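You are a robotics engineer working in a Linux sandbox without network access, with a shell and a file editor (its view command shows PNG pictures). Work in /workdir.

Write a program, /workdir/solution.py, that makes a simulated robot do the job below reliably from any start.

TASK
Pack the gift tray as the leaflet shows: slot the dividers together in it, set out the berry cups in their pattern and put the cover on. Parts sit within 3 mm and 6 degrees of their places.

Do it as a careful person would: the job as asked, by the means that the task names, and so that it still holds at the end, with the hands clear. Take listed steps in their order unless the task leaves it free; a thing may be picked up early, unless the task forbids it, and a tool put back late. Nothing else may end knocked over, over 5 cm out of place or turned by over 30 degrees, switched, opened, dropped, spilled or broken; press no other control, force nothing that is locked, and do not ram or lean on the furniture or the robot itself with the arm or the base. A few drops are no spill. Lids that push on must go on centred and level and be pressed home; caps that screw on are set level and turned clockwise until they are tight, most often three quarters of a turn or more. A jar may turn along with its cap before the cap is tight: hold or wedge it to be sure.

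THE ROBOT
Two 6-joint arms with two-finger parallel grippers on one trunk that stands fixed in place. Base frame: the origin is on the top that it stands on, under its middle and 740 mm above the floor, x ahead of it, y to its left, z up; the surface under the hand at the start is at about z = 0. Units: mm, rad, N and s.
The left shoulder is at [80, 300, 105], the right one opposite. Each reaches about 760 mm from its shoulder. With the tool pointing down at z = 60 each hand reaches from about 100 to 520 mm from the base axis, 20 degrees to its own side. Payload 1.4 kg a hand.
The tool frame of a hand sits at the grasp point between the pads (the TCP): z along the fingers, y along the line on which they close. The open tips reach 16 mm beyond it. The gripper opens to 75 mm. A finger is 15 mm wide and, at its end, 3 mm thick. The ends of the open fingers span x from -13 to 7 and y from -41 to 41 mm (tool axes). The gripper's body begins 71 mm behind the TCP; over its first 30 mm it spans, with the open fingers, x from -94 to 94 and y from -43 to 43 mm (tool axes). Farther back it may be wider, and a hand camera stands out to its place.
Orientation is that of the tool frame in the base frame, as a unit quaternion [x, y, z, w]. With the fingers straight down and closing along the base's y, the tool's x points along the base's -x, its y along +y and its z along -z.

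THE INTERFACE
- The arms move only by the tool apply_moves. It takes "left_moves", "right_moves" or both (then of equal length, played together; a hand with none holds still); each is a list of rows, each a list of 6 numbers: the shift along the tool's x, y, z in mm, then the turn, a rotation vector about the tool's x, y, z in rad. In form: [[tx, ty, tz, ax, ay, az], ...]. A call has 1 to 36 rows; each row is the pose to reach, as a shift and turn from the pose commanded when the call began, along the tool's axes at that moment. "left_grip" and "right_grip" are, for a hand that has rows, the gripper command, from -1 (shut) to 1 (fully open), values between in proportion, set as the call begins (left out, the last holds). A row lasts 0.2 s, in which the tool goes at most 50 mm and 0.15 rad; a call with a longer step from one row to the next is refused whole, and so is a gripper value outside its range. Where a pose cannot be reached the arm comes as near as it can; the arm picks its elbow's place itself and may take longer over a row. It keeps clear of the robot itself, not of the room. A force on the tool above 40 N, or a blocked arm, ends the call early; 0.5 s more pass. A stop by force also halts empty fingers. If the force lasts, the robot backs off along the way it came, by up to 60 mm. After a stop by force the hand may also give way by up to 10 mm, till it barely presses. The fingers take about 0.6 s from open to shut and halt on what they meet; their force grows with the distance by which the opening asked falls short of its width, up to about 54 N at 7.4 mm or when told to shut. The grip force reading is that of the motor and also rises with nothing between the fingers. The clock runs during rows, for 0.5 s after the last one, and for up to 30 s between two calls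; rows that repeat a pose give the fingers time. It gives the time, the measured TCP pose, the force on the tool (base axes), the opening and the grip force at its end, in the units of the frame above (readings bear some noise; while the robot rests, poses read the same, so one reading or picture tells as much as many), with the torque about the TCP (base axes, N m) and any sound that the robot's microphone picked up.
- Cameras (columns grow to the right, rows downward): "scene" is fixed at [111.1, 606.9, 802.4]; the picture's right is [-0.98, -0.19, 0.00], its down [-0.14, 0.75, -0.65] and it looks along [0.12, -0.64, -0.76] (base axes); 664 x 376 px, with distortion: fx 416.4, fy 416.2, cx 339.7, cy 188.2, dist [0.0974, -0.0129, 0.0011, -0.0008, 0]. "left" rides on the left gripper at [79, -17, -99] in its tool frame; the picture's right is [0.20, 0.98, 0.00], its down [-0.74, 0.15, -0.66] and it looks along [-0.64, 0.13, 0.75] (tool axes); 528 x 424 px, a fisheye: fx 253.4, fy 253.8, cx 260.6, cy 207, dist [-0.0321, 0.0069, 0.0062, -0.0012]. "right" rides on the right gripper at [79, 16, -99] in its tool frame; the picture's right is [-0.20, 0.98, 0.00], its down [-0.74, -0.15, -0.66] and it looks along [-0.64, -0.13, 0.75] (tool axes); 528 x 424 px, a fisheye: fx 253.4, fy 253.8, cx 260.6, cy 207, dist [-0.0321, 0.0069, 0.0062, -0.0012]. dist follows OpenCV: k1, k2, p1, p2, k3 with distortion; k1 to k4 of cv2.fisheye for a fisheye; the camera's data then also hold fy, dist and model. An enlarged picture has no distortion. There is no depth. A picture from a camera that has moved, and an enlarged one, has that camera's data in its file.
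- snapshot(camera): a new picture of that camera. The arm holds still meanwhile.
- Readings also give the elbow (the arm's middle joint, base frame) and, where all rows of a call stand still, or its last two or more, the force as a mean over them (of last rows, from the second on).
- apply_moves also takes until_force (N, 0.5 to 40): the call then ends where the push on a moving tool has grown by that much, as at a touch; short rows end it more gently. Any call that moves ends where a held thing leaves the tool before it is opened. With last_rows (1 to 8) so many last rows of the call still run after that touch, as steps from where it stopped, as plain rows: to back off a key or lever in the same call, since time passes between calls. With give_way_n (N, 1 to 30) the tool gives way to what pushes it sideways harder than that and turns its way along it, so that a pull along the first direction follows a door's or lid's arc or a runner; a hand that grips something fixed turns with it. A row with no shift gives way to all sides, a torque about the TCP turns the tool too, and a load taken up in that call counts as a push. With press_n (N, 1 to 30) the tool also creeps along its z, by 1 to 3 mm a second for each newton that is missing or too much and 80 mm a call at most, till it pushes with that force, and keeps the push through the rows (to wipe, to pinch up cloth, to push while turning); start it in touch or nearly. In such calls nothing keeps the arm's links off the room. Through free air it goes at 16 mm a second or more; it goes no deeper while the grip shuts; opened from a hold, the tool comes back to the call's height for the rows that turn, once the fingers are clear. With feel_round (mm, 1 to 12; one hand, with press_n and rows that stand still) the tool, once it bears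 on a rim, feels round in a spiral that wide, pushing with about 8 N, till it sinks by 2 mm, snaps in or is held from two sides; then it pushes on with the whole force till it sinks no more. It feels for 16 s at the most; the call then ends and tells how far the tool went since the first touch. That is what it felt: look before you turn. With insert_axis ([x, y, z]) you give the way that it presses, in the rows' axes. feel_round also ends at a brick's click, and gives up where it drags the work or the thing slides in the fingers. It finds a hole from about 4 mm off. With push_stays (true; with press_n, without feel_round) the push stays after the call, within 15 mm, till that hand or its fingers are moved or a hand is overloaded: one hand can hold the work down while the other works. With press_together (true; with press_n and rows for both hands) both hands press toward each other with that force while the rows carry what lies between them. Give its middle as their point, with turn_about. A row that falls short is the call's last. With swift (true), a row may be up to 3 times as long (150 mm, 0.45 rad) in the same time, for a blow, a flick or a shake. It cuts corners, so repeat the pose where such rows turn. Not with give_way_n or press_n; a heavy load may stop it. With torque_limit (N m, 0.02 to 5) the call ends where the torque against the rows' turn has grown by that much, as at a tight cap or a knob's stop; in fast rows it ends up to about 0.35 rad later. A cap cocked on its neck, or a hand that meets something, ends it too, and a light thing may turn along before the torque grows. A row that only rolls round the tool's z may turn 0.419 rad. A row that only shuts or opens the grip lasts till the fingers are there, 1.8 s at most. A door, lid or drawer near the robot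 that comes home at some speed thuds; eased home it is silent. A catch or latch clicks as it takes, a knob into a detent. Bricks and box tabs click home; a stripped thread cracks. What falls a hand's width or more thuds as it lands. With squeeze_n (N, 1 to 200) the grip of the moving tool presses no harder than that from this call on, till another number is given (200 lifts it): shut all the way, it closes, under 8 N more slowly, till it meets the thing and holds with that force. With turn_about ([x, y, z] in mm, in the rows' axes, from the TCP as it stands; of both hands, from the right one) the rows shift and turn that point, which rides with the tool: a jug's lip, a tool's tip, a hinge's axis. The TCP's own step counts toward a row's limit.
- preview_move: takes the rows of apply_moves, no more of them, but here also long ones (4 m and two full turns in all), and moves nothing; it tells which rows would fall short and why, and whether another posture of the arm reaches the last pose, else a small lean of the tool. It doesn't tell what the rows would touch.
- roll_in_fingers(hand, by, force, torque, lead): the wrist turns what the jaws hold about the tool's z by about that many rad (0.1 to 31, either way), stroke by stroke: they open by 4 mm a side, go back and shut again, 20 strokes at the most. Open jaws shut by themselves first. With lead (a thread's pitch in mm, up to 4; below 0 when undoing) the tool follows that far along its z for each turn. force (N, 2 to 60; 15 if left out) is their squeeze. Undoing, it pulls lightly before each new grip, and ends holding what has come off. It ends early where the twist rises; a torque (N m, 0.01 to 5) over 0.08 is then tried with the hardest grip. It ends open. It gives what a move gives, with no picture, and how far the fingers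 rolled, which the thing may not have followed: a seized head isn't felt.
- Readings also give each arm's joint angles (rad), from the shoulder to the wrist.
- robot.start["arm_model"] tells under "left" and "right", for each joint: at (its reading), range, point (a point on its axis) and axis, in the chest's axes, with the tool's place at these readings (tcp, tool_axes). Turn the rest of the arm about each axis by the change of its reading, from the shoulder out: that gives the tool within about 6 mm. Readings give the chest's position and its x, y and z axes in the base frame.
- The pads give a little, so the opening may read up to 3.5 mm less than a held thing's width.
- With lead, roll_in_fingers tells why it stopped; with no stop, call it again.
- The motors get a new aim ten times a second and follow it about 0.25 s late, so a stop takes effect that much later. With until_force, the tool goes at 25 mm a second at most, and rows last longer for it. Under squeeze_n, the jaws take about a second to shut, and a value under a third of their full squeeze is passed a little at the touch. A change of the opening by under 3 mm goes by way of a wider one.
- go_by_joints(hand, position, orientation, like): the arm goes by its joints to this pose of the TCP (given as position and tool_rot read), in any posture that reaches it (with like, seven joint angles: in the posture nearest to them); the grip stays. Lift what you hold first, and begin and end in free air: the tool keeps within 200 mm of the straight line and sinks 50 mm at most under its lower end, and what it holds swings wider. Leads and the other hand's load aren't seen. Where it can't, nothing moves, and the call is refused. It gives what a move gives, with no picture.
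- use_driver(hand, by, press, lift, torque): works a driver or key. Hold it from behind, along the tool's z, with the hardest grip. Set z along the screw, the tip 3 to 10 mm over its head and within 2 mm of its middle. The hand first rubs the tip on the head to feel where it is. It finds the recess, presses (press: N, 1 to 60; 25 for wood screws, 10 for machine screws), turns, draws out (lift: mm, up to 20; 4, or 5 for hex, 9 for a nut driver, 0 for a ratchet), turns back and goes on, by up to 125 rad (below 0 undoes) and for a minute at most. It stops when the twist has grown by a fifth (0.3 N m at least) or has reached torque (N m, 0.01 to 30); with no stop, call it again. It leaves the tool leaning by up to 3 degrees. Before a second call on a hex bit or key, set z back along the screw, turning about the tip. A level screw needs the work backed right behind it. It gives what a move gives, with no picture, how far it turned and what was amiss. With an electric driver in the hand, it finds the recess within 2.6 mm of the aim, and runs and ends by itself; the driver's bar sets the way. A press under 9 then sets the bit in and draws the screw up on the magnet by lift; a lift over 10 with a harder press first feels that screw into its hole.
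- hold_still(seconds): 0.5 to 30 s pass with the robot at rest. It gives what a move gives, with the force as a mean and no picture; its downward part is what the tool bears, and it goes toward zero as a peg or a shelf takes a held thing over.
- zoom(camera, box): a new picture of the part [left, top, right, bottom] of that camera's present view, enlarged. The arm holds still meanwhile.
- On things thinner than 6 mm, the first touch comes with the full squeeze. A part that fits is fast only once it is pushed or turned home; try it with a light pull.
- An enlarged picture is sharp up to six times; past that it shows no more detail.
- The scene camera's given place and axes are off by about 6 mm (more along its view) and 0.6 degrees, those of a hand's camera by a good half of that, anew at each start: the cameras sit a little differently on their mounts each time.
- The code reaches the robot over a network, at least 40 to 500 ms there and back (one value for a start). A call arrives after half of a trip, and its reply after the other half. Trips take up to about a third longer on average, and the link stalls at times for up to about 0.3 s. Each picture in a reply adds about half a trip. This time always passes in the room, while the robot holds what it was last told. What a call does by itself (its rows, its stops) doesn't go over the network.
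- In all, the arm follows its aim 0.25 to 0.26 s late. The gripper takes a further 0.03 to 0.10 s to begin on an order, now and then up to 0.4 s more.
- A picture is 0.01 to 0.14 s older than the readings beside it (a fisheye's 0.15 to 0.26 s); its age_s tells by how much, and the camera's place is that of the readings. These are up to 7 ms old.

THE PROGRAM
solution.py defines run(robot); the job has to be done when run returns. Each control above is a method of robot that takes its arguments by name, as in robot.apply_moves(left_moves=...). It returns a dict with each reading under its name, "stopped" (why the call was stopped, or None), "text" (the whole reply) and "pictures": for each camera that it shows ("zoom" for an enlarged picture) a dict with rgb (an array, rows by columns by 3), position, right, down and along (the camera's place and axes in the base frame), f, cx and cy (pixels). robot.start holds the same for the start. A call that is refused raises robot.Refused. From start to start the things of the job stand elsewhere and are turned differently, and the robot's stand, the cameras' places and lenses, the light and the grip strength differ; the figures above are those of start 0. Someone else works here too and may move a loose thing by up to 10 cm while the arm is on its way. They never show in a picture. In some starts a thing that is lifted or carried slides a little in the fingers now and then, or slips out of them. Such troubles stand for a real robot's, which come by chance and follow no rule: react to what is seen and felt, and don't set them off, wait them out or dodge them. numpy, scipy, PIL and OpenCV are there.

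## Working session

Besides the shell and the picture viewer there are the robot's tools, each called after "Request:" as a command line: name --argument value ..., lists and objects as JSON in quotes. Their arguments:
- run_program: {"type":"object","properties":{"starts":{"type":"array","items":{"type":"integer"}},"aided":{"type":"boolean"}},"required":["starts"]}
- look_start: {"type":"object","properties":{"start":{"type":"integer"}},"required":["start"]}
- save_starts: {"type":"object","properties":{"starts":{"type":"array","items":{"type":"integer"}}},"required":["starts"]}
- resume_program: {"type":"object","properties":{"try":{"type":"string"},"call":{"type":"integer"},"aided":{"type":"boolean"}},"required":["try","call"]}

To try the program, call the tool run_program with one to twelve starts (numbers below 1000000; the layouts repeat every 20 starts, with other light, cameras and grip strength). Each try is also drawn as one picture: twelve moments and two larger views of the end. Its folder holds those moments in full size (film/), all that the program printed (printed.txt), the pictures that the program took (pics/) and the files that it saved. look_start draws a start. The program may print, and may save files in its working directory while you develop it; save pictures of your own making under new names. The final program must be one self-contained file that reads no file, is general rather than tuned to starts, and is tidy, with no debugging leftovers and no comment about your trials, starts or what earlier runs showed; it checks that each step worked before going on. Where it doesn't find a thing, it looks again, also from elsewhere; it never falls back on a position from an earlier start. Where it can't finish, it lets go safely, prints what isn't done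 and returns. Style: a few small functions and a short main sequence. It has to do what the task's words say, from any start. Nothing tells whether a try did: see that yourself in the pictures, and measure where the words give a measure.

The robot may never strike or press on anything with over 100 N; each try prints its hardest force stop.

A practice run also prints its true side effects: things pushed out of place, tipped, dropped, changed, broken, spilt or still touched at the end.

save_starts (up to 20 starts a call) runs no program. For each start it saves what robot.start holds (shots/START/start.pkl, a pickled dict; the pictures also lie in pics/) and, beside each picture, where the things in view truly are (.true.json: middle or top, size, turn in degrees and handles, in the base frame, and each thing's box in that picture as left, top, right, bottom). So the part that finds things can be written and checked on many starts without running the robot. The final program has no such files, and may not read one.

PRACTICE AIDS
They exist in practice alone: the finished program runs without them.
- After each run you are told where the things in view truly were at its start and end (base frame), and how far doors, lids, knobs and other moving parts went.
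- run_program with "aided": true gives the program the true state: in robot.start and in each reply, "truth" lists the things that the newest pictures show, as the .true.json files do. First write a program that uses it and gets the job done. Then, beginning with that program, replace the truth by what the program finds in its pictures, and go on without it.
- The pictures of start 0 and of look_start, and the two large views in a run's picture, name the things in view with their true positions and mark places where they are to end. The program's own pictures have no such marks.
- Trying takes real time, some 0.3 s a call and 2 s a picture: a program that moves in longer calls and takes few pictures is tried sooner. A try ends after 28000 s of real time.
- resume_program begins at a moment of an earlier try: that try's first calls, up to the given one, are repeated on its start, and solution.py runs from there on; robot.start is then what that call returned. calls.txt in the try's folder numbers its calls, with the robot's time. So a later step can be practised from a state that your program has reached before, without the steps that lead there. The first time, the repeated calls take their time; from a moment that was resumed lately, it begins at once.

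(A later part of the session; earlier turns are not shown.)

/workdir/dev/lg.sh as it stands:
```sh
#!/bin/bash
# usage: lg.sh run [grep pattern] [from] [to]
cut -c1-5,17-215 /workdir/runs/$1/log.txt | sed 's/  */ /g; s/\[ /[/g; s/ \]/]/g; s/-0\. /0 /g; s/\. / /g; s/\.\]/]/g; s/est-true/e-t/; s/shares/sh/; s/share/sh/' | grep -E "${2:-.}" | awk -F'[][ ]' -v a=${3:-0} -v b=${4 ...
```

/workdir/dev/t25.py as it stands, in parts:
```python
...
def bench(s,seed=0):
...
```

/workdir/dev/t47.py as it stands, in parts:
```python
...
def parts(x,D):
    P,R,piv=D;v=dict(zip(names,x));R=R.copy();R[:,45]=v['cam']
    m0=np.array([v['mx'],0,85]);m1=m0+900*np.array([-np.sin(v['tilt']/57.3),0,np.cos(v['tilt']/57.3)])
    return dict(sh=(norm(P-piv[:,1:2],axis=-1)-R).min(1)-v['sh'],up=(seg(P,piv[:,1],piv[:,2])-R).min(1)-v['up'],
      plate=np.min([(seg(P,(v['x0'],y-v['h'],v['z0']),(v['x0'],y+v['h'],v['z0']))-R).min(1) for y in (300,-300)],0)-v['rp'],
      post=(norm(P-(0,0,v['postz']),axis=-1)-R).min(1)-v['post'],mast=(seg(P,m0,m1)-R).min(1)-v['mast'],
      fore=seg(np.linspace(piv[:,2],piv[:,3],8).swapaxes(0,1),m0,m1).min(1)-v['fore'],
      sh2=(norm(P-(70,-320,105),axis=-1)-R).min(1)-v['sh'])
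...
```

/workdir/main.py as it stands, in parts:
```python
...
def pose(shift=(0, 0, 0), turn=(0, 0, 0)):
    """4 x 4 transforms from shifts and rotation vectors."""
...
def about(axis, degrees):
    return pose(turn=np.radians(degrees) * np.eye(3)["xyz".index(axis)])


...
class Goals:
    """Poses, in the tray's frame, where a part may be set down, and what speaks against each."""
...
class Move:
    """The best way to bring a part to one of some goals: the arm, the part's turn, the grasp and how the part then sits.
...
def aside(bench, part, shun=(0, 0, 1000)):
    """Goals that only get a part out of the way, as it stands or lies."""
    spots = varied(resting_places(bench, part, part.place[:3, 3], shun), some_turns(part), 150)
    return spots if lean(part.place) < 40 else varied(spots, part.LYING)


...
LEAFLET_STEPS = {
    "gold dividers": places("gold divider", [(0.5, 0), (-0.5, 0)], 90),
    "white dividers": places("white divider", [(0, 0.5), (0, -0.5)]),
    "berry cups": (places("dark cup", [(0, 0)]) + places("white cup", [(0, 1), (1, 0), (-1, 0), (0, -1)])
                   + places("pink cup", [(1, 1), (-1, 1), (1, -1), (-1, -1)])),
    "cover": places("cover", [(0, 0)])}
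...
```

Request:
run_program --starts '[1020,1009,2000,2003,2010,2014,2007,2012,2016,2021]' --aided true

```text
start 1020: the program ran to its end; ended at 5265 s after 2158 calls; force stops 0; side effects: none; picture: runs/029_start1020/film.png
truly, at the start (base frame, mm): divider strip middle [215.0, 235.0, 26.0], turned -90.0 degrees; divider strip middle [260.0, 235.0, 26.0], turned -90.0 degrees; divider strip middle [430.0, -20.0, 26.0], turned -90.0 degrees; divider strip middle [475.0, -20.0, 26.0], turned -90.0 degrees; berry cup middle [355.0, -273.0, 37.0], turned -34.0 degrees; berry cup middle [420.0, -167.0, 37.0], turned -131.0 degrees; berry cup middle [156.0, -227.0, 25.0], turned -162.0 degrees; berry cup middle [201.0, -410.0, 25.0], turned -115.0 degrees; berry cup middle [491.0, -286.0, 37.0], turned -167.0 degrees; berry cup middle [138.0, -69.0, 25.0], turned -30.0 degrees; berry cup middle [310.0, -185.0, 37.0], turned 172.0 degrees; berry cup middle [377.0, -408.0, 25.0], turned -124.0 degrees; berry cup middle [430.0, -262.0, 37.0], turned 99.0 degrees; gift cover middle [400.0, 235.0, 56.0], turned -90.0 degrees; gift tray parts board middle [340.0, -20.0, 12.0], turned -90.0 degrees; gift tray middle [290.0, -20.0, 29.0], turned -90.0 degrees
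truly, at the end (base frame, mm): divider strip middle [262.0, -21.0, 31.0], turned -90.0 degrees; divider strip middle [319.0, -21.0, 31.0], turned -90.0 degrees; divider strip middle [290.0, 7.0, 31.0], turned -180.0 degrees; divider strip middle [291.0, -50.0, 31.0], turned -180.0 degrees; berry cup middle [347.0, 35.0, 42.0], turned 10.0 degrees; berry cup middle [290.0, -79.0, 42.0], turned -100.0 degrees; berry cup middle [234.0, -80.0, 42.0], turned 62.0 degrees; berry cup middle [235.0, -22.0, 42.0], turned -108.0 degrees; berry cup middle [292.0, -25.0, 42.0], turned -103.0 degrees; berry cup middle [291.0, 36.0, 42.0], turned 169.0 degrees; berry cup middle [226.0, 36.0, 42.0], turned -160.0 degrees; berry cup middle [346.0, -22.0, 42.0], turned 102.0 degrees; berry cup middle [347.0, -78.0, 42.0], turned 144.0 degrees; gift cover middle [341.0, 95.0, 78.0], turned -87.0 degrees; gift tray middle [290.0, -21.0, 29.0], turned -90.0 degrees; gift tray parts board middle [340.0, -20.0, 12.0], turned -90.0 degrees
    self._open()
    ~~~~~~~~~~^^
    self.png: PngStream | None = PngStream(self.fp)
                                 ~~~~~~~~~^^^^^^^^^
    super().__init__(fp)
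    ~~~~~~~~~~~~~~~~^^^^
RecursionError: maximum recursion depth exceeded

start 1009: the program ran to its end; ended at 1301 s after 734 calls; force stops 0; side effects: none; picture: runs/029_start1009/film.png
truly, at the start (base frame, mm): divider strip middle [215.0, 385.0, 26.0], turned -90.0 degrees; divider strip middle [260.0, 385.0, 26.0], turned -90.0 degrees; divider strip middle [430.0, 130.0, 26.0], turned -90.0 degrees; divider strip middle [475.0, 130.0, 26.0], turned -90.0 degrees; berry cup middle [310.0, -266.0, 25.0], turned -85.0 degrees; berry cup middle [321.0, -81.0, 37.0], turned 58.0 degrees; berry cup middle [367.0, -194.0, 37.0], turned -103.0 degrees; berry cup middle [211.0, -54.0, 37.0], turned 66.0 degrees; berry cup middle [453.0, -122.0, 37.0], turned 177.0 degrees; berry cup middle [134.0, -165.0, 25.0], turned -113.0 degrees; berry cup middle [129.0, -69.0, 25.0], turned 130.0 degrees; berry cup middle [237.0, -195.0, 37.0], turned 28.0 degrees; berry cup middle [469.0, -22.0, 37.0], turned -67.0 degrees; gift cover middle [383.0, 456.0, 56.0], turned -94.0 degrees; gift tray parts board middle [340.0, 130.0, 12.0], turned -90.0 degrees; gift tray middle [290.0, 130.0, 29.0], turned -90.0 degrees
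truly, at the end (base frame, mm): divider strip middle [319.0, 131.0, 31.0], turned 90.0 degrees; divider strip middle [262.0, 131.0, 31.0], turned 90.0 degrees; divider strip middle [290.0, 159.0, 31.0], turned 0.0 degrees; divider strip middle [291.0, 102.0, 31.0], turned -180.0 degrees; berry cup middle [233.0, 187.0, 42.0], turned -101.0 degrees; berry cup middle [348.0, 130.0, 42.0], turned 73.0 degrees; berry cup middle [348.0, 74.0, 42.0], turned 18.0 degrees; berry cup middle [291.0, 187.0, 42.0], turned 82.0 degrees; berry cup middle [291.0, 131.0, 42.0], turned -168.0 degrees; berry cup middle [234.0, 130.0, 42.0], turned 62.0 degrees; berry cup middle [348.0, 186.0, 42.0], turned 160.0 degrees; berry cup middle [291.0, 74.0, 42.0], turned 43.0 degrees; berry cup middle [234.0, 74.0, 42.0], turned -154.0 degrees; gift cover middle [291.0, 130.0, 61.0], turned 90.0 degrees; gift tray middle [290.0, 131.0, 29.0], turned -90.0 degrees; gift tray parts board middle [340.0, 130.0, 12.0], turned -90.0 degrees

start 2000: the program ran to its end; ended at 932 s after 449 calls; force stops 0; side effects: none; picture: runs/029_start2000/film.png
truly, at the start (base frame, mm): divider strip middle [215.0, 235.0, 26.0], turned -90.0 degrees; divider strip middle [260.0, 235.0, 26.0], turned -90.0 degrees; divider strip middle [430.0, -20.0, 26.0], turned -90.0 degrees; divider strip middle [475.0, -20.0, 26.0], turned -90.0 degrees; berry cup middle [355.0, -273.0, 37.0], turned -34.0 degrees; berry cup middle [420.0, -167.0, 37.0], turned -131.0 degrees; berry cup middle [156.0, -227.0, 25.0], turned -162.0 degrees; berry cup middle [201.0, -410.0, 25.0], turned -115.0 degrees; berry cup middle [491.0, -286.0, 37.0], turned -167.0 degrees; berry cup middle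 [138.0, -69.0, 25.0], turned -30.0 degrees; berry cup middle [310.0, -185.0, 37.0], turned 172.0 degrees; berry cup middle [377.0, -408.0, 25.0], turned -124.0 degrees; berry cup middle [430.0, -262.0, 37.0], turned 99.0 degrees; gift cover middle [400.0, 235.0, 56.0], turned -90.0 degrees; gift tray parts board middle [340.0, -20.0, 12.0], turned -90.0 degrees; gift tray middle [290.0, -20.0, 29.0], turned -90.0 degrees
truly, at the end (base frame, mm): divider strip middle [262.0, -20.0, 31.0], turned -90.0 degrees; divider strip middle [319.0, -20.0, 31.0], turned -90.0 degrees; divider strip middle [291.0, 8.0, 31.0], turned 0.0 degrees; divider strip middle [290.0, -48.0, 31.0], turned -180.0 degrees; berry cup middle [355.0, -273.0, 37.0], turned -34.0 degrees; berry cup middle [420.0, -167.0, 37.0], turned -131.0 degrees; berry cup middle [156.0, -227.0, 25.0], turned -162.0 degrees; berry cup middle [201.0, -410.0, 25.0], turned -115.0 degrees; berry cup middle [491.0, -286.0, 37.0], turned -167.0 degrees; berry cup middle [138.0, -69.0, 25.0], turned -30.0 degrees; berry cup middle [310.0, -185.0, 37.0], turned 172.0 degrees; berry cup middle [377.0, -408.0, 25.0], turned -124.0 degrees; berry cup middle [430.0, -262.0, 37.0], turned 99.0 degrees; gift cover middle [400.0, 235.0, 56.0], turned -90.0 degrees; truffle middle [300.0, 688.0, 8.0], turned 126.0 degrees; chocolate heart middle [178.0, 762.0, 0.0], turned -90.0 degrees

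start 2003: the program ran to its end; ended at 641 s after 202 calls; force stops 0; side effects: none; picture: runs/029_start2003/film.png
truly, at the start (base frame, mm): divider strip middle [215.0, 35.0, 26.0], turned -90.0 degrees; divider strip middle [260.0, 35.0, 26.0], turned -90.0 degrees; divider strip middle [430.0, -220.0, 26.0], turned -90.0 degrees; divider strip middle [475.0, -220.0, 26.0], turned -90.0 degrees; berry cup middle [305.0, -513.0, 37.0], turned -11.0 degrees; berry cup middle [479.0, -398.0, 37.0], turned -110.0 degrees; berry cup middle [337.0, -581.0, 37.0], turned 120.0 degrees; berry cup middle [145.0, -512.0, 25.0], turned -71.0 degrees; berry cup middle [130.0, -181.0, 25.0], turned -157.0 degrees; berry cup middle [186.0, -608.0, 25.0], turned -57.0 degrees; berry cup middle [456.0, -643.0, 19.0], turned 138.0 degrees; berry cup middle [313.0, -420.0, 37.0], turned -134.0 degrees; berry cup middle [229.0, -503.0, 37.0], turned 24.0 degrees; gift cover middle [382.0, 131.0, 56.0], turned -3.0 degrees; truffle middle [300.0, 488.0, 8.0], turned 126.0 degrees; truffle middle [200.0, 483.0, 8.0], turned 36.0 degrees
truly, at the end (base frame, mm): divider strip middle [305.0, -101.0, 13.0], turned 179.0 degrees; divider strip middle [319.0, -219.0, 31.0], turned -90.0 degrees; divider strip middle [430.0, -220.0, 26.0], turned -90.0 degrees; divider strip middle [475.0, -220.0, 26.0], turned -90.0 degrees; berry cup middle [305.0, -513.0, 37.0], turned -11.0 degrees; berry cup middle [479.0, -398.0, 37.0], turned -110.0 degrees; berry cup middle [337.0, -581.0, 37.0], turned 120.0 degrees; berry cup middle [145.0, -512.0, 25.0], turned -71.0 degrees; berry cup middle [130.0, -181.0, 25.0], turned -157.0 degrees; berry cup middle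 [186.0, -608.0, 25.0], turned -57.0 degrees; berry cup middle [456.0, -643.0, 19.0], turned 138.0 degrees; berry cup middle [313.0, -420.0, 37.0], turned -134.0 degrees; berry cup middle [229.0, -503.0, 37.0], turned 24.0 degrees; gift cover middle [382.0, 131.0, 56.0], turned -3.0 degrees; truffle middle [200.0, 483.0, 8.0], turned 36.0 degrees; truffle middle [300.0, 488.0, 8.0], turned 126.0 degrees
Not done: gold dividers, white dividers (the gold divider is not in its place).

start 2010: the program ran to its end; ended at 950 s after 543 calls; force stops 0; side effects: none; picture: runs/029_start2010/film.png
truly, at the start (base frame, mm): divider strip middle [215.0, 235.0, 26.0], turned -90.0 degrees; divider strip middle [260.0, 235.0, 26.0], turned -90.0 degrees; divider strip middle [430.0, -20.0, 26.0], turned -90.0 degrees; divider strip middle [475.0, -20.0, 26.0], turned -90.0 degrees; berry cup middle [445.0, -225.0, 37.0], turned 153.0 degrees; berry cup middle [147.0, -162.0, 25.0], turned -79.0 degrees; berry cup middle [349.0, -332.0, 37.0], turned -26.0 degrees; berry cup middle [181.0, -268.0, 37.0], turned 98.0 degrees; berry cup middle [348.0, -209.0, 37.0], turned -99.0 degrees; berry cup middle [457.0, -371.0, 37.0], turned 18.0 degrees; berry cup middle [137.0, 34.0, 25.0], turned 127.0 degrees; berry cup middle [316.0, -451.0, 19.0], turned -40.0 degrees; gift cover middle [432.0, 302.0, 54.0], turned -91.0 degrees; gift tray parts board middle [340.0, -20.0, 12.0], turned -90.0 degrees; gift tray middle [290.0, -20.0, 29.0], turned -90.0 degrees; gift tray leaflet middle [615.0, -20.0, 133.0], turned -90.0 degrees
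truly, at the end (base frame, mm): divider strip middle [261.0, -21.0, 31.0], turned -90.0 degrees; divider strip middle [318.0, -21.0, 31.0], turned -90.0 degrees; divider strip middle [289.0, 8.0, 31.0], turned -180.0 degrees; divider strip middle [289.0, -50.0, 31.0], turned 180.0 degrees; berry cup middle [156.0, -385.0, 25.0], turned 121.0 degrees; berry cup middle [445.0, -225.0, 37.0], turned 153.0 degrees; berry cup middle [147.0, -162.0, 25.0], turned -79.0 degrees; berry cup middle [406.0, -325.0, 37.0], turned -6.0 degrees; berry cup middle [181.0, -268.0, 37.0], turned 98.0 degrees; berry cup middle [348.0, -209.0, 37.0], turned -99.0 degrees; berry cup middle [457.0, -371.0, 37.0], turned 18.0 degrees; berry cup middle [137.0, 34.0, 25.0], turned 127.0 degrees; berry cup middle [316.0, -451.0, 19.0], turned -40.0 degrees; gift cover middle [432.0, 303.0, 54.0], turned -91.0 degrees; truffle middle [200.0, 683.0, 8.0], turned 36.0 degrees; truffle middle [300.0, 688.0, 8.0], turned 126.0 degrees

start 2014: the program ran to its end; ended at 834 s after 371 calls; force stops 0; side effects: none; picture: runs/029_start2014/film.png
truly, at the start (base frame, mm): divider strip middle [215.0, 435.0, 26.0], turned -90.0 degrees; divider strip middle [260.0, 435.0, 26.0], turned -90.0 degrees; divider strip middle [430.0, 180.0, 26.0], turned -90.0 degrees; divider strip middle [475.0, 180.0, 26.0], turned -90.0 degrees; berry cup middle [307.0, -96.0, 37.0], turned 28.0 degrees; berry cup middle [123.0, 56.0, 25.0], turned -174.0 degrees; berry cup middle [307.0, 32.0, 37.0], turned -59.0 degrees; berry cup middle [127.0, -137.0, 25.0], turned 2.0 degrees; berry cup middle [323.0, 326.0, 37.0], turned -137.0 degrees; berry cup middle [361.0, -212.0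, 25.0], turned 135.0 degrees; berry cup middle [455.0, -57.0, 37.0], turned 42.0 degrees; berry cup middle [150.0, -26.0, 25.0], turned -51.0 degrees; berry cup middle [431.0, -220.0, 21.0], turned 11.0 degrees; gift cover middle [435.0, 533.0, 54.0], turned 162.0 degrees; gift tray parts board middle [340.0, 180.0, 12.0], turned -90.0 degrees; gift tray middle [290.0, 180.0, 29.0], turned -90.0 degrees
truly, at the end (base frame, mm): divider strip middle [262.0, 181.0, 31.0], turned -90.0 degrees; divider strip middle [319.0, 181.0, 31.0], turned -90.0 degrees; divider strip middle [290.0, 210.0, 31.0], turned -180.0 degrees; divider strip middle [291.0, 152.0, 31.0], turned -180.0 degrees; berry cup middle [307.0, -96.0, 37.0], turned 28.0 degrees; berry cup middle [123.0, 56.0, 25.0], turned -174.0 degrees; berry cup middle [307.0, 32.0, 37.0], turned -59.0 degrees; berry cup middle [127.0, -137.0, 25.0], turned 2.0 degrees; berry cup middle [323.0, 326.0, 37.0], turned -137.0 degrees; berry cup middle [361.0, -212.0, 25.0], turned 135.0 degrees; berry cup middle [455.0, -57.0, 37.0], turned 42.0 degrees; berry cup middle [150.0, -26.0, 25.0], turned -51.0 degrees; berry cup middle [431.0, -220.0, 21.0], turned 11.0 degrees; gift cover middle [436.0, 533.0, 53.0], turned 162.0 degrees; gift tray middle [290.0, 181.0, 29.0], turned -90.0 degrees; gift tray parts board middle [340.0, 180.0, 12.0], turned -90.0 degrees

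start 2007: the program ran to its end; ended at 643 s after 225 calls; force stops 0; side effects: none; picture: runs/029_start2007/film.png
truly, at the start (base frame, mm): divider strip middle [215.0, 435.0, 26.0], turned -90.0 degrees; divider strip middle [260.0, 435.0, 26.0], turned -90.0 degrees; divider strip middle [430.0, 180.0, 26.0], turned -90.0 degrees; divider strip middle [475.0, 180.0, 26.0], turned -90.0 degrees; berry cup middle [132.0, -30.0, 25.0], turned 77.0 degrees; berry cup middle [415.0, -224.0, 25.0], turned 102.0 degrees; berry cup middle [363.0, -53.0, 37.0], turned 165.0 degrees; berry cup middle [452.0, -133.0, 37.0], turned -150.0 degrees; berry cup middle [269.0, -119.0, 37.0], turned 57.0 degrees; berry cup middle [289.0, -30.0, 37.0], turned 101.0 degrees; berry cup middle [203.0, -136.0, 37.0], turned 8.0 degrees; berry cup middle [307.0, -228.0, 25.0], turned 124.0 degrees; gift cover middle [456.0, 516.0, 53.0], turned 80.0 degrees; gift tray parts board middle [340.0, 180.0, 12.0], turned -90.0 degrees; gift tray middle [290.0, 180.0, 29.0], turned -90.0 degrees; gift tray leaflet middle [618.0, 158.0, 133.0], turned -90.0 degrees
truly, at the end (base frame, mm): divider strip middle [246.0, 284.0, 13.0], turned -180.0 degrees; divider strip middle [319.0, 153.0, 31.0], turned 91.0 degrees; divider strip middle [430.0, 180.0, 26.0], turned -90.0 degrees; divider strip middle [475.0, 180.0, 26.0], turned -90.0 degrees; berry cup middle [132.0, -30.0, 25.0], turned 77.0 degrees; berry cup middle [415.0, -224.0, 25.0], turned 102.0 degrees; berry cup middle [363.0, -53.0, 37.0], turned 165.0 degrees; berry cup middle [452.0, -133.0, 37.0], turned -150.0 degrees; berry cup middle [144.0, 213.0, 25.0], turned -85.0 degrees; berry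 cup middle [269.0, -119.0, 37.0], turned 57.0 degrees; berry cup middle [289.0, -30.0, 37.0], turned 101.0 degrees; berry cup middle [203.0, -136.0, 37.0], turned 8.0 degrees; berry cup middle [307.0, -228.0, 25.0], turned 124.0 degrees; gift cover middle [456.0, 516.0, 53.0], turned 79.0 degrees; gift tray middle [290.0, 153.0, 29.0], turned -89.0 degrees; gift tray parts board middle [340.0, 180.0, 12.0], turned -90.0 degrees
Not done: gold dividers, white dividers (the gold divider is not in its place).

start 2012: the program ran to its end; ended at 789 s after 384 calls; force stops 0; side effects: none; picture: runs/029_start2012/film.png
truly, at the start (base frame, mm): divider strip middle [215.0, 335.0, 26.0], turned -90.0 degrees; divider strip middle [260.0, 335.0, 26.0], turned -90.0 degrees; divider strip middle [430.0, 80.0, 26.0], turned -90.0 degrees; divider strip middle [475.0, 80.0, 26.0], turned -90.0 degrees; berry cup middle [462.0, -253.0, 37.0], turned -111.0 degrees; berry cup middle [317.0, -336.0, 25.0], turned -51.0 degrees; berry cup middle [153.0, -250.0, 25.0], turned -29.0 degrees; berry cup middle [152.0, -141.0, 25.0], turned -43.0 degrees; berry cup middle [123.0, 225.0, 19.0], turned 86.0 degrees; berry cup middle [147.0, -64.0, 25.0], turned 119.0 degrees; berry cup middle [431.0, -108.0, 37.0], turned 68.0 degrees; berry cup middle [143.0, 76.0, 25.0], turned 33.0 degrees; berry cup middle [442.0, -320.0, 25.0], turned -179.0 degrees; gift cover middle [400.0, 335.0, 56.0], turned -90.0 degrees; gift tray parts board middle [340.0, 80.0, 12.0], turned -90.0 degrees; gift tray middle [290.0, 80.0, 29.0], turned -90.0 degrees
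truly, at the end (base frame, mm): divider strip middle [262.0, 79.0, 31.0], turned -90.0 degrees; divider strip middle [319.0, 78.0, 31.0], turned -90.0 degrees; divider strip middle [291.0, 50.0, 31.0], turned 180.0 degrees; divider strip middle [290.0, 107.0, 31.0], turned 0.0 degrees; berry cup middle [462.0, -253.0, 37.0], turned -111.0 degrees; berry cup middle [317.0, -336.0, 25.0], turned -51.0 degrees; berry cup middle [153.0, -250.0, 25.0], turned -29.0 degrees; berry cup middle [152.0, -141.0, 25.0], turned -43.0 degrees; berry cup middle [123.0, 225.0, 19.0], turned 86.0 degrees; berry cup middle [147.0, -64.0, 25.0], turned 119.0 degrees; berry cup middle [431.0, -108.0, 37.0], turned 68.0 degrees; berry cup middle [143.0, 76.0, 25.0], turned 33.0 degrees; berry cup middle [442.0, -320.0, 25.0], turned -179.0 degrees; gift cover middle [216.0, 577.0, 44.0], turned 0.0 degrees; gift tray middle [290.0, 78.0, 29.0], turned -90.0 degrees; gift tray parts board middle [340.0, 80.0, 12.0], turned -90.0 degrees

start 2016: the program ran to its end; ended at 1067 s after 462 calls; force stops 0; side effects: none; picture: runs/029_start2016/film.png
truly, at the start (base frame, mm): divider strip middle [215.0, 335.0, 26.0], turned -90.0 degrees; divider strip middle [260.0, 335.0, 26.0], turned -90.0 degrees; divider strip middle [430.0, 80.0, 26.0], turned -90.0 degrees; divider strip middle [475.0, 80.0, 26.0], turned -90.0 degrees; berry cup middle [133.0, -22.0, 25.0], turned -29.0 degrees; berry cup middle [448.0, -120.0, 37.0], turned -147.0 degrees; berry cup middle [278.0, -61.0, 37.0], turned 82.0 degrees; berry cup middle [397.0, -198.0, 37.0], turned -80.0 degrees; berry cup middle [155.0, -148.0, 25.0], turned -14.0 degrees; berry cup middle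 [345.0, -115.0, 37.0], turned -169.0 degrees; berry cup middle [434.0, -348.0, 19.0], turned -177.0 degrees; berry cup middle [151.0, 169.0, 25.0], turned -78.0 degrees; berry cup middle [499.0, -213.0, 37.0], turned -32.0 degrees; gift cover middle [388.0, 386.0, 56.0], turned 178.0 degrees; gift tray parts board middle [340.0, 80.0, 12.0], turned -90.0 degrees; gift tray middle [290.0, 80.0, 29.0], turned -90.0 degrees
truly, at the end (base frame, mm): divider strip middle [262.0, 81.0, 31.0], turned -90.0 degrees; divider strip middle [319.0, 81.0, 31.0], turned 90.0 degrees; divider strip middle [291.0, 53.0, 31.0], turned 0.0 degrees; divider strip middle [290.0, 110.0, 31.0], turned 0.0 degrees; berry cup middle [133.0, -22.0, 25.0], turned -29.0 degrees; berry cup middle [448.0, -120.0, 37.0], turned -147.0 degrees; berry cup middle [278.0, -61.0, 37.0], turned 82.0 degrees; berry cup middle [397.0, -198.0, 37.0], turned -81.0 degrees; berry cup middle [155.0, -148.0, 25.0], turned -14.0 degrees; berry cup middle [345.0, -115.0, 37.0], turned -169.0 degrees; berry cup middle [434.0, -348.0, 19.0], turned -177.0 degrees; berry cup middle [151.0, 169.0, 25.0], turned -78.0 degrees; berry cup middle [499.0, -213.0, 37.0], turned -32.0 degrees; gift cover middle [388.0, 386.0, 56.0], turned 178.0 degrees; gift tray middle [290.0, 81.0, 29.0], turned -90.0 degrees; gift tray parts board middle [340.0, 80.0, 12.0], turned -90.0 degrees

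start 2021: the program ran to its end; ended at 622 s after 236 calls; force stops 0; side effects: none; picture: runs/029_start2021/film.png
truly, at the start (base frame, mm): divider strip middle [215.0, 435.0, 26.0], turned -90.0 degrees; divider strip middle [260.0, 435.0, 26.0], turned -90.0 degrees; divider strip middle [430.0, 180.0, 26.0], turned -90.0 degrees; divider strip middle [475.0, 180.0, 26.0], turned -90.0 degrees; berry cup middle [138.0, 105.0, 25.0], turned 8.0 degrees; berry cup middle [327.0, -154.0, 37.0], turned 92.0 degrees; berry cup middle [220.0, -94.0, 37.0], turned 14.0 degrees; berry cup middle [458.0, -182.0, 37.0], turned 21.0 degrees; berry cup middle [135.0, 41.0, 25.0], turned -34.0 degrees; berry cup middle [387.0, -228.0, 25.0], turned -170.0 degrees; berry cup middle [462.0, -113.0, 37.0], turned -136.0 degrees; berry cup middle [149.0, -154.0, 25.0], turned -96.0 degrees; berry cup middle [349.0, -64.0, 37.0], turned -64.0 degrees; gift cover middle [400.0, 435.0, 56.0], turned -90.0 degrees; gift tray parts board middle [340.0, 180.0, 12.0], turned -90.0 degrees; gift tray middle [290.0, 180.0, 29.0], turned -90.0 degrees
truly, at the end (base frame, mm): divider strip middle [228.0, 180.0, 18.0], turned 90.0 degrees; divider strip middle [318.0, 180.0, 31.0], turned -90.0 degrees; divider strip middle [430.0, 180.0, 26.0], turned -90.0 degrees; divider strip middle [475.0, 180.0, 26.0], turned -90.0 degrees; berry cup middle [214.0, 0.0, 37.0], turned -172.0 degrees; berry cup middle [327.0, -154.0, 37.0], turned 92.0 degrees; berry cup middle [220.0, -94.0, 37.0], turned 14.0 degrees; berry cup middle [458.0, -182.0, 37.0], turned 21.0 degrees; berry cup middle [135.0, 41.0, 25.0], turned -34.0 degrees; berry cup middle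 [387.0, -228.0, 25.0], turned -170.0 degrees; berry cup middle [462.0, -113.0, 37.0], turned -136.0 degrees; berry cup middle [149.0, -154.0, 25.0], turned -96.0 degrees; berry cup middle [349.0, -64.0, 37.0], turned -64.0 degrees; gift cover middle [400.0, 435.0, 56.0], turned -90.0 degrees; gift tray middle [290.0, 180.0, 29.0], turned -90.0 degrees; gift tray parts board middle [340.0, 180.0, 12.0], turned -90.0 degrees
Not done: gold dividers, white dividers (the gold divider is not in its place).
```

```bash
cd /workdir; dev/lg.sh 029_start1020 'PICK|DROP|SHOVE|UNCOVER|HANDOVER|DONE|FAILED|NOT HOME|INSPECT|!!|END' 400 800 | sed 's/goals //' | cut -c1-110 | head -50; for r in 2003 2007 2021; do echo == $r; dev/lg.sh 029_start$r 'FIND|PICK|DROP|HANDOVER|DONE|FAILED|NOT HOME|THREAD False' | sed 's/divider //; s/goals //' | cut -c1-125 | head -18; done
```

```text
[419 DONE white cup [0 -57] 0.48
[419 PICK pink cup [66 -253 12 0 0 -0] 24 cost 11 right tilt 20
[439 PICK pink cup [56 55 17 0 0 45] 24 cost 20 left tilt 10
[458 PICK pink cup [58 55 17 0 0 -45] 24 cost 20 left tilt 20
[486 PICK pink cup [58 54 17 0 0 -44] 24 cost 20 left tilt 20
[511 PICK pink cup [57 55 17 0 0 -44] 24 cost 19 left tilt 20
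[538 PICK pink cup [57 54 17 0 0 -44] 24 cost 19 left tilt 20
[562 DONE pink cup [57 57] 0.50
[562 PICK pink cup [21 -165 12 0 0 -0] 24 cost 9 right tilt 10
[584 DONE pink cup [-57 57] 0.21
[584 PICK pink cup [141 -242 12 0 0 0] 24 cost 10 right tilt 10
[609 DONE pink cup [57 -57] 0.28
[609 PICK pink cup [-133 -208 0 0 0 0] 24 cost 11 right tilt 0
[620 DROP pink cup 68 [-87 -118 81 0 0 135]
[630 PICK pink cup [-89 -117 12 0 0 0] 24 cost 10 right tilt 0
[656 PICK pink cup [-54 -55 17 0 0 135] 24 cost 22 right tilt 10
[678 DONE pink cup [-57 -57] 0.65
[682 INSPECT True
[682 PICK cover [109 255 13 0 0 0] 4 cost 7 left tilt 15
[694 DROP cover 122 [47 113 78 0 0 -180]
[698 UNCOVER
[704 PICK cover [46 109 35 -9 5 3] 4 cost inf left tilt 26
[704 FAILED no hand can reach the cover
[704 UNCOVER
[710 PICK cover [46 107 35 -9 5 3] 4 cost inf left tilt 26
[710 FAILED no hand can reach the cover
[710 UNCOVER
[716 PICK cover [46 107 35 -9 5 3] 4 cost inf left tilt 26
[716 FAILED no hand can reach the cover
[716 UNCOVER
[722 PICK cover [46 107 35 -9 5 3] 4 cost inf left tilt 26
[722 FAILED no hand can reach the cover
[722 UNCOVER
[728 PICK cover [46 106 35 -9 5 3] 4 cost inf left tilt 26
[728 FAILED no hand can reach the cover
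[728 UNCOVER
[734 PICK cover [46 107 35 -9 5 3] 4 cost inf left tilt 26
[734 FAILED no hand can reach the cover
[734 UNCOVER
[740 PICK cover [46 107 35 -9 5 3] 4 cost inf left tilt 26
[740 FAILED no hand can reach the cover
[740 UNCOVER
[746 PICK cover [46 106 35 -9 5 3] 4 cost inf left tilt 26
[746 FAILED no hand can reach the cover
[746 UNCOVER
[752 PICK cover [46 107 35 -9 5 3] 4 cost inf left tilt 26
[752 FAILED no hand can reach the cover
[752 UNCOVER
[758 PICK cover [46 106 35 -9 5 3] 4 cost inf left tilt 26
[758 FAILED no hand can reach the cover
== 2003
[28 PICK gold [-75 255 12 0 0 90] 2 cost 16 right tilt 0
[39 DROP gold 0.0 8 [-81 252 40 6 7 90]
[49 FIND gold ok lean 130 [-72.5 252.8 30.4 97.5 97.3 45.7] e-t [-0.72 -0.17 -0.55] tilt 130 yaw -90.0
[49 PICK gold [-72 253 30 98 97 46] 52 cost 92 right OTHERGRIP ROLLED tilt 25
[73 FIND gold ok lean 91 [14.7 104.2 13.8 -90.5 0.5 -0.4] e-t [-0.16 -0.77 0.65] tilt 90 yaw 179.0
[73 PICK gold [15 104 14 -91 1 -0] 2 cost inf left tilt 90
[73 FAILED no hand can reach the gold divider
[79 FIND gold ok lean 90 [14.8 104.3 13.5 -90.3 0.6 -0.3] e-t [-0.11 -0.75 0.39] tilt 90 yaw 179.0
[79 PICK gold [-30 255 12 0 0 90] 2 cost 19 right tilt 11
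[89 DROP gold 0.0 -4 [-28 251 34 -4 -2 90]
[99 FIND gold ok lean 0 [-27.6 251.7 24.6 0.1 0.1 90] e-t [0.42 0.67 0.65] tilt 0 yaw -90.0
[99 PICK gold [-28 252 25 0 0 90] 2 cost 18 right tilt 11
[123 DONE gold [28.5 0] 0.15
[123 PICK gold [15 104 13 -90 1 -0] 2 cost inf left tilt 90
[123 FAILED no hand can reach the gold divider
[129 FIND gold ok lean 90 [14.8 104.3 13.4 0.8 127.1 127.1] e-t [-0.09 -0.68 0.37] tilt 90 yaw 179.0
[129 PICK gold [15 104 13 1 127 127] 2 cost inf left tilt 90
[129 FAILED no hand can reach the gold divider
== 2007
[28 PICK gold [-30 255 12 0 0 90] 2 cost 16 left tilt 0
[39 DROP gold 0.04 4 [-24 242 49 3 3 97]
[48 FIND gold ok lean 89 [-22.1 244.6 19.8 68.7 71.9 78.1] e-t [-0.16 0.33 -0] tilt 90 yaw -83.0
[48 PICK gold [-22 245 20 69 72 78] 20 cost 95 left OTHERGRIP tilt 5
[60 HANDOVER
[63 PICK gold [-59 -178 100 46 0 -0] 52 cost 66 right tilt 47
[85 PICK gold [14 -136 12 0 0 -0] 2 cost 16 left tilt 0
[106 DONE gold [28.5 0] 0.09
[106 PICK gold [-75 255 12 0 0 90] 2 cost 16 left tilt 0
[116 DROP gold 0.5 8 [-45 127 57 7 0 -0]
[125 FIND gold ok lean 87 [-44.7 125.4 12.8 -0.1 -123.9 130.5] e-t [-0.7 0.44 0.52] tilt 90 yaw 180.0
[125 PICK gold [-45 125 13 0 -124 131] 2 cost inf left tilt 87
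[125 FAILED no hand can reach the gold divider
[131 FIND gold ok lean 82 [-44.9 125.1 12.6 81.7 -0.2 0.2] e-t [-0.9 0.26 1.62] tilt 90 yaw 180.0
[131 PICK gold [-45 125 13 82 0 0] 20 cost 113 left OTHERGRIP tilt 8
[142 FAILED the fingers have missed the gold divider
[148 FIND gold ok lean 89 [-44.3 118.7 12.3 -1 -125.6 128.4] e-t [-0.49 0.7 -0.38] tilt 90 yaw 179.0
[148 PICK gold [-44 119 12 -1 -126 128] 2 cost inf left tilt 89
== 2021
[28 PICK gold [-30 255 12 0 0 90] 2 cost 16 left tilt 0
[39 DROP gold 0.1 4 [-26 231 61 3 2 72]
[48 FIND gold ok lean 89 [-24 230.7 25.2 -76.6 -54.4 55.2] e-t [-0.17 0.3 0.42] tilt 90 yaw -109.0
[48 PICK gold [-24 231 25 -77 -54 55] 20 cost 107 left OTHERGRIP tilt 1
[60 HANDOVER
[64 PICK gold [-62 -178 65 45 8 18] 52 cost 70 right tilt 46
[99 PICK gold [15 -180 12 0 0 -0] 2 cost 16 left tilt 0
[128 DONE gold [28.5 0] 0.23
[128 PICK gold [-75 255 12 0 0 90] 2 cost 16 left tilt 0
[138 DROP gold 1.0 8 [-25 -1 75 6 -6 -90]
[147 FIND gold ok lean 89 [-76.5 0.3 18 69 68.6 69.6] e-t [-0.53 0.23 0.12] tilt 90 yaw 90.0
[147 PICK pink cup [-152 -75 0 0 0 -0] 168 cost 164 left tilt 0
[169 PICK gold [-77 0 18 69 69 70] 2 cost inf left tilt 89
[169 FAILED no hand can reach the gold divider
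[175 FIND gold ok lean 89 [-76.6 0.2 17.5 68.9 68.8 69.4] e-t [-0.58 0.2 -0.35] tilt 90 yaw 90.0
[175 PICK gold [-77 0 18 69 69 69] 2 cost inf left tilt 89
[175 FAILED no hand can reach the gold divider
[181 FIND gold ok lean 90 [-76.6 -0.6 18.4 69.9 69 69.6] e-t [-0.57 -0.58 0.35] tilt 90 yaw 90.0
```

```bash
cd /workdir; dev/lg.sh 029_start1020 'inhand|measure pink|PICK|PUT|DONE|!!' 430 562 | sed 's/goals //; s/ cup//' | cut -c1-160 | head -48;  dev/lg.sh 029_start1020 'measure dark|DONE dark' 1 700 | tail -6 | cut -c1-160
```

```text
[430 inhand sh [0.62 0] w 35.7 [-12.21 -0.32 -40.07 -0.22 20.15 -0.01] place [65.06 -253.03 61.07 -0.23 0.38 -0.06] e-t [1.22 0.07 -0.93] tilt 0 yaw -34.0
[430 PUT pink 24 right tilt 20
[432 inhand sh [0.14 0] w 35.7 [-12.21 -0.32 -40.07 -0.22 20.15 -0.01] place [53.93 54.86 62.85 -0.06 0.9 45.31] e-t [0.27 0.03 -1.16] tilt 1 yaw 11.0
[435 inhand sh [0.14 0] w 35.7 [-12.21 -0.32 -40.07 -0.22 20.15 -0.01] place [55.81 55.73 20.41 0.13 0.2 45.38] e-t [0.91 0.71 -1.59] tilt 0 yaw 11.0
[439 measure pink True sh 1.00 score 0.36 [56.42 54.64 17 0 0 45.33] e-t [0.42 0.64 0] tilt 0 yaw 11.0
[439 PICK pink [56 55 17 0 0 45] 24 cost 20 left tilt 10
[443 measure pink True sh 1.00 score 0.68 [56.24 54.95 17 0 0 -44.61] e-t [0.24 0.95 0] tilt 0 yaw 11.0
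[445 measure pink True sh 1.00 score 0.66 [56.35 55.2 17 0 0 -44.57] e-t [0.35 1.2 0] tilt 0 yaw 11.0
[450 inhand sh [0.08 1] w 35.7 [-7.15 0.65 -44.49 -0.33 9.94 -0.01] place [55.92 56.76 68.76 -0.13 0.26 -44.76] e-t [-0.96 1.77 1.76] tilt 0 yaw 11.0
[450 PUT pink 24 left tilt 10
[452 inhand sh [0.1 1] w 35.7 [-7.15 0.75 -44.54 -0.33 9.98 -0.01] place [57.71 56.94 68.23 0.14 -0.01 -44.51] e-t [-0.32 1.88 1.23] tilt 0 yaw 11.0
[454 inhand sh [0.03 1] w 35.7 [-7.21 0.78 -44.37 -0.38 9.99 -0.01] place [56.5 57.27 22.35 -0.05 0.11 -44.43] e-t [-0.44 2.27 1.35] tilt 0 yaw 11.0
[458 measure pink True sh 1.00 score 0.64 [57.83 54.71 17 0 0 -44.53] e-t [-0.17 0.71 0] tilt 0 yaw 11.0
[458 PICK pink [58 55 17 0 0 -45] 24 cost 20 left tilt 20
[461 measure pink True sh 1.00 score 0.57 [57.89 54.67 17 0 0 -44.57] e-t [-0.11 0.67 0] tilt 0 yaw 11.0
[463 measure pink True sh 1.00 score 0.45 [58.41 54.72 17 0 0 -44.42] e-t [0.41 0.72 0] tilt 0 yaw 11.0
[469 inhand sh [0 0.5] w 35.6 [-12.15 0.41 -41.59 -0.23 19.94 -0] place [57.12 55.94 69.97 -0.17 0.59 -44.42] e-t [-0.62 0.91 1.97] tilt 0 yaw 11.0
[469 PUT pink 24 left tilt 19
[471 inhand sh [0 1] w 35.6 [-12.59 0.81 -41.07 -0.5 19.85 -0.01] place [56.56 58.92 66.61 0.02 0.57 -44.34] e-t [-1.22 1.82 1.61] tilt 1 yaw 11.0
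[477 inhand sh [0 1] w 35.6 [-12.52 0.77 -40.99 -0.47 19.87 -0.01] place [54.16 59.39 20.82 0.18 0.51 -44.37] e-t [-0.67 2.24 1.82] tilt 1 yaw 11.0
[480 inhand sh [0 1] w 35.6 [-12.5 0.77 -40.93 -0.47 19.87 -0.01] place [56.39 55.88 21.82 -0.06 -0.13 -44.52] e-t [-0.66 1.92 1.82] tilt 1 yaw 11.0
[486 measure pink True sh 1.00 score 0.51 [57.62 54.27 17 0 0 -44.46] e-t [-0.38 0.27 0] tilt 0 yaw 11.0
[486 PICK pink [58 54 17 0 0 -44] 24 cost 20 left tilt 20
[489 measure pink True sh 1.00 score 0.60 [57.8 54.52 17.01 0 0 -44.44] e-t [-0.2 0.52 0.01] tilt 0 yaw 11.0
[491 measure pink True sh 1.00 score 0.51 [58.15 54.36 17 0 0 -44.42] e-t [0.15 0.36 0] tilt 0 yaw 11.0
[498 inhand sh [0 1] w 35.4 [-12.42 0.67 -40.83 -0.36 19.91 -0] place [57.87 55.51 69.16 -0.4 0.14 -44.58] e-t [-1.01 1.64 2.16] tilt 0 yaw 11.0
[498 PUT pink 24 left tilt 20
[500 inhand sh [0 1] w 35.4 [-12.34 0.62 -40.77 -0.32 19.93 -0] place [57.42 57.18 67.68 0.09 0.32 -44.08] e-t [-0.47 2.1 2.68] tilt 1 yaw 11.0
[505 inhand sh [0.03 1] w 35.4 [-12.35 0.67 -40.6 -0.32 19.99 -0] place [55.45 57.12 21.69 0.09 0.15 -44.19] e-t [-0.51 2.06 2.69] tilt 0 yaw 11.0
[511 measure pink True sh 1.00 score 0.55 [57.39 54.73 17.01 0 0 -44.46] e-t [-0.61 0.74 0.01] tilt 0 yaw 10.0
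[511 PICK pink [57 55 17 0 0 -44] 24 cost 19 left tilt 20
[514 measure pink True sh 1.00 score 0.49 [57.78 54.72 17 0 0 -44.44] e-t [-0.22 0.72 0] tilt 0 yaw 10.0
[516 measure pink True sh 1.00 score 0.51 [58.1 54.88 17 0 0 -44.4] e-t [0.1 0.88 0] tilt 0 yaw 10.0
[521 inhand sh [0.03 1] w 35.6 [-12.68 0.39 -41.66 -0.25 19.94 -0.01] place [55.74 56.96 67.73 0.11 0.73 -44.48] e-t [-0.99 0.8 1.72] tilt 1 yaw 10.0
[521 PUT pink 24 left tilt 19
[523 inhand sh [0.03 1] w 35.6 [-12.57 0.37 -41.7 -0.31 19.89 -0.01] place [56.92 57.59 65.55 0.15 0.5 -44.45] e-t [-0.9 1.45 1.55] tilt 1 yaw 10.0
[529 inhand sh [0.05 1] w 35.6 [-12.79 0.6 -41.3 -0.46 19.85 -0.02] place [56.99 57.54 23.75 -0.16 0.09 -44.54] e-t [0.05 1.58 1.75] tilt 0 yaw 10.0
[532 inhand sh [0 1] w 35.6 [-12.81 0.61 -41.3 -0.46 19.85 -0.02] place [55.5 56.85 21.19 0.06 0.15 -44.6] e-t [-0.45 1.8 2.19] tilt 0 yaw 10.0
[538 measure pink True sh 1.00 score 0.54 [57.16 54.26 17.01 0 0 -44.5] e-t [0.16 0.26 0.01] tilt 0 yaw 10.0
[538 PICK pink [57 54 17 0 0 -44] 24 cost 19 left tilt 20
[541 measure pink True sh 1.00 score 0.56 [57.48 54.43 17.01 0 0 -44.44] e-t [0.48 0.43 0.01] tilt 0 yaw 10.0
[543 measure pink True sh 1.00 score 0.51 [57.68 54.48 17.01 0 0 -44.38] e-t [0.68 0.48 0.01] tilt 0 yaw 10.0
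[549 inhand sh [0.03 0.5] w 35.7 [-12.34 0.43 -41.32 -0.31 19.9 -0.01] place [55.98 57.74 68.51 -0.01 0.71 -44.46] e-t [-0.74 0.63 1.51] tilt 1 yaw 10.0
[549 PUT pink 24 left tilt 19
[551 inhand sh [0 1] w 35.7 [-12.78 0.81 -40.86 -0.57 19.81 -0.02] place [56.12 57.91 66.93 -0.39 0.6 -44.41] e-t [-0.58 1.96 1.92] tilt 1 yaw 10.0
[556 inhand sh [0.03 1] w 35.7 [-12.58 0.78 -40.82 -0.55 19.75 -0.02] place [55.96 57.1 21.52 0.05 0.04 -44.46] e-t [-0.03 2.08 1.52] tilt 1 yaw 10.0
[562 measure pink True sh 1.00 score 0.54 [56.66 55.43 17 0 0 -44.54] e-t [-0.34 0.43 0] tilt 0 yaw 10.0
[562 DONE pink [57 57] 0.50
[160 measure dark cup True sh 1.00 score 0.59 [202.04 -266.77 12 0 0 -16.78] e-t [1.04 -0.77 -0] tilt 0 yaw -167.0
[162 measure dark cup True sh 1.00 score 0.63 [202.07 -266.43 12 0 0 -16.78] e-t [1.07 -0.43 -0] tilt 0 yaw -167.0
[180 measure dark cup True sh 1.00 score 0.47 [0.9 -1.65 17 0 0 45.45] e-t [-0.1 -0.65 0] tilt 0 yaw -105.0
[180 DONE dark cup [0 0] 0.69
[682 measure dark cup True sh 1.00 score 0.68 [1.36 -2.03 17.01 0 0 45.37] e-t [-0.64 -1.03 0.01] tilt 0 yaw -105.0
[682 measure dark cup True sh 1.00 score 0.71 [1.42 -2.07 17.01 0 0 45.37] e-t [-0.58 -1.06 0.01] tilt 0 yaw -105.0
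```

```bash
cd /workdir/dev; cat t75.py; sed -n 1,30p t25.py; cd ..; dev/lg.sh 029_start1020 'measure cover|look' 698 712 | cut -c1-150
```

```text
# planner: strips leaning on their holders
from t25 import *
for s in map(int,sys.argv[1:]):
    b=bench(s)
    for k in range(4):
      for sign in (1,-1):
        for ang in (52,128):
            S=b.parts[k];keep=S.place;hx,hy=HOLDERS[k]
            mid=pose((hx+sign*14.3,hy,21.7))@about('y',-sign*52)@about('z',90)@pose((0,0,-14))
            S.place=mid if ang==52 else mid@S.FLIP
            t0=time.time();m=next_move(b,S,Goals(LEAFLET_STEPS['gold dividers' if k<2 else 'white dividers'][0][1]@S.TURNS))
            g={id(S.GRIP):'GRIP',id(S.BY_FOOT):'FOOT',id(S.BY_EDGES):'EDGES'}.get(id(m.grip),'?')
            print(s,k,sign,'lean %.0f'%lean(S.place),m.part.name,g,'cost %.0f'%m.cost,len(m.goals.poses),'tilt %.0f'%(180-lean(m.part.place@m.turn@m.grasp)),'%.1fs'%(time.time()-t0),flush=True);S.place=keep
# offline planner: whole job with teleporting pick/put
from view import *
import time, main
class R: pass
def bench(s,seed=0):
    d=pickle.load(open(f'/workdir/shots/{s}/start.pkl','rb'));r=R();r.start=d;o,T=truth(s)
    S=[Strip("gold divider", GOLD, at) for at in HOLDERS[:2]] + [Strip("white divider", WHITE, at) for at in HOLDERS[2:]]
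    C=[Cup("dark cup", DARK)] + [Cup(name, colour) for name, colour in [("white cup", WHITE), ("pink cup", PINK)] * 4]
    t=[t for t in T if 'cover' in t['name']][0];cov=Cover();cov.place=pose((*t['at'][:2],12))@about('z',t['yaw']);cov.lost=False
    TC=[t for t in T if 'cup' in t['name']];np.random.RandomState(seed).shuffle(TC)
    for c,t in zip(C,TC):
        c.lost=False;c.place=cup_poses(*t['at'][:2])[0]
        x,y=t['at'][:2];yaw=-90 if y<-385 else 0 if x>215 else 180
        if t['tilt']>30: c.place=cup_poses(*t['at'][:2])[0]@about('z',yaw)@pose((0,0,20))@about('y',t['tilt'])@pose((0,0,-22))
    b=Bench(r,pose(-o),S+[cov]+C[:len(TC)])
    for a in b.arms:
        aside = np.array([(yaw, -0.3, 1.9, 1.35, np.pi / 2, 0) for yaw in (-0.9, -0.6, -0.3, 0)]);a.joints=aside[np.minimum(b.clearance(a, aside, FURNITURE), 70).argmax()]
    return b
out=[]
def pick(b,m,w):
    arm,part,grasp=m.arm,m.part,m.grasp;part.place=part.place@m.turn;arm.hold=m.grip
    if np.isinf(m.cost): out.append('NOREACH');raise Failed('x')
    arm.load=part;part.in_hand=m.in_hand
    out.append(('' if m.grip is part.GRIP else '*')+'%s%s%.0f'%(part.name[0]+part.name.split()[-1][0],arm.side[0].upper(),(180-lean(part.place@grasp))*np.sign((part.place@grasp)[2,0]+1e-3)));arm.c=m.cost
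def put(b,arm,goals):
    part=arm.load;costs = goal_costs(b, arm, part, goals, arm.hold, inv(part.in_hand))
    goal=goals.poses[costs.argmin()];tl=180-lean(goal@inv(part.in_hand));arm.c-=goals.costs[costs.argmin()]
    part.place = b.tray.place @ goal
    if 5 < lean(goal) < 45: part.place = cup_poses(*part.place[:2, 3])[0]
    out[-1]+=('' if b.tray.covers(goal) else '>%.0f(%d,%d,lean %.0f)'%(tl,*goal[:2,3],lean(goal)))+('!%.0f'%arm.c if arm.c>25 else '');arm.load=part.in_hand=None
[700 look l sh 1.29 0.42 jump [-0.02 0.26 -0.22 0.02 0.04 0.02] at [37 113 162] tray [0.65 -0.94 0.36] e-t [0.96 0.68 -0.49]
[702 look l sh 1.27 0.47 jump [0.5 0.94 0.4 0.02 -0.07 0.25] at [41 140 163] tray [0.12 -1.48 0.32] e-t [0.65 0.07 -0.49]
[704 look l sh 1.31 1.16 jump [-0.53 -1.1 -0.2 -0.07 0.08 -0.16] at [31 97 162] tray [0.36 -0.74 0.43] e-t [0.12 -0.48 -0.49]
[704 measure cover True sh 0.84 [46.5 108.78 35.41 -8.93 4.94 2.72] e-t [-0.89 0.69 0.71] tilt 10 yaw -87.0
[706 look l sh 1.17 0.99 jump [-0.09 0.1 0.17 0.03 -0.07 -0.04] at [48 153 157] tray [0.35 -1.07 0.33] e-t [0.35 0.26 -0.49]
[708 look l sh 1.16 0.72 jump [0.06 0.59 -0.07 0.04 0.02 0.09] at [36 132 161] tray [0.02 -1.64 0.24] e-t [0.35 -0.07 -0.49]
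[710 look l sh 1.33 0.98 jump [-0.2 -0.61 -0.17 -0.08 0.07 -0] at [29 90 162] tray [0.24 -0.92 0.36] e-t [0.02 -0.64 -0.49]
[710 measure cover True sh 0.83 [45.94 106.5 35.37 -8.96 4.77 2.76] e-t [-1.58 -1.57 0.68] tilt 10 yaw -87.0
[712 look l sh 1.21 1.09 jump [-0.18 0.58 -0.27 0.07 0.06 0.09] at [47 149 158] tray [0.17 -1.17 0.29] e-t [0.24 0.08 -0.49]
```

```bash
cd /workdir/dev; cat > t86.py <<'E'
# planner: cover aslant on the packed tray
from t25 import *
def packed(s):
    b=bench(s)
    for step in list(LEAFLET_STEPS)[:3]:
        for name,goal in LEAFLET_STEPS[step]:
            p=next((p for p in b.parts if p.name==name and not p.packed),None)
            if p: p.place,p.packed=goal,True
    return b
if __name__=='__main__':
  for s in map(int,sys.argv[1:]):
    b=packed(s);cov=b.parts[4];rng=np.random.RandomState(s);res=[]
    for k in range(12):
        y=rng.uniform(10,150);x=y*0.45;z=rng.uniform(35,50) if y>60 else rng.uniform(55,68)
        cov.place=pose((x,y,z),np.radians((-rng.uniform(5,18),rng.uniform(0,8),0)))@about('z',rng.uniform(-45,45)) if k else pose((46,107,35.4),np.radians((-9,4.8,2.8)))
        A=aside(b,cov);m1=Move(b,cov,Goals(A.poses[0]@cov.TURNS));m2=Move(b,cov,A)
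        res.append('(%d,%d) %.0f/%.0f'%(y,cov.place[2,3],m1.cost,m2.cost-150))
    print(s,*res)
E
python t86.py 0 3 7 8
```

```text
0 (86,35) inf/19 (94,43) inf/20 (134,49) 7/20 (89,48) 12/20 (126,46) 7/20 (74,46) 11/21 (142,42) 7/19 (73,43) 10/21 (96,49) inf/20 (107,35) inf/20 (28,59) 10/21 (148,36) 7/19
3 (87,35) 12/22 (50,61) 10/22 (39,55) 9/21 (100,39) 9/22 (88,38) 9/22 (71,37) 9/21 (41,60) 9/21 (136,47) 11/23 (88,40) 9/21 (47,58) 9/21 (49,58) 10/21 (81,36) 9/22
7 (20,35) 7/20 (71,45) 9/21 (20,58) 10/21 (63,35) 9/21 (73,48) 11/21 (42,62) 10/22 (115,45) 7/20 (62,42) 9/21 (53,62) 11/22 (102,40) 7/20 (136,37) 7/20 (98,42) 10/20
8 (132,35) 7/19 (131,42) 7/18 (66,42) 10/20 (116,45) 7/19 (146,40) 7/18 (27,59) 12/21 (135,40) 7/18 (63,46) 10/20 (47,65) 11/21 (121,35) 7/19 (91,35) 7/19 (40,56) 11/21
```

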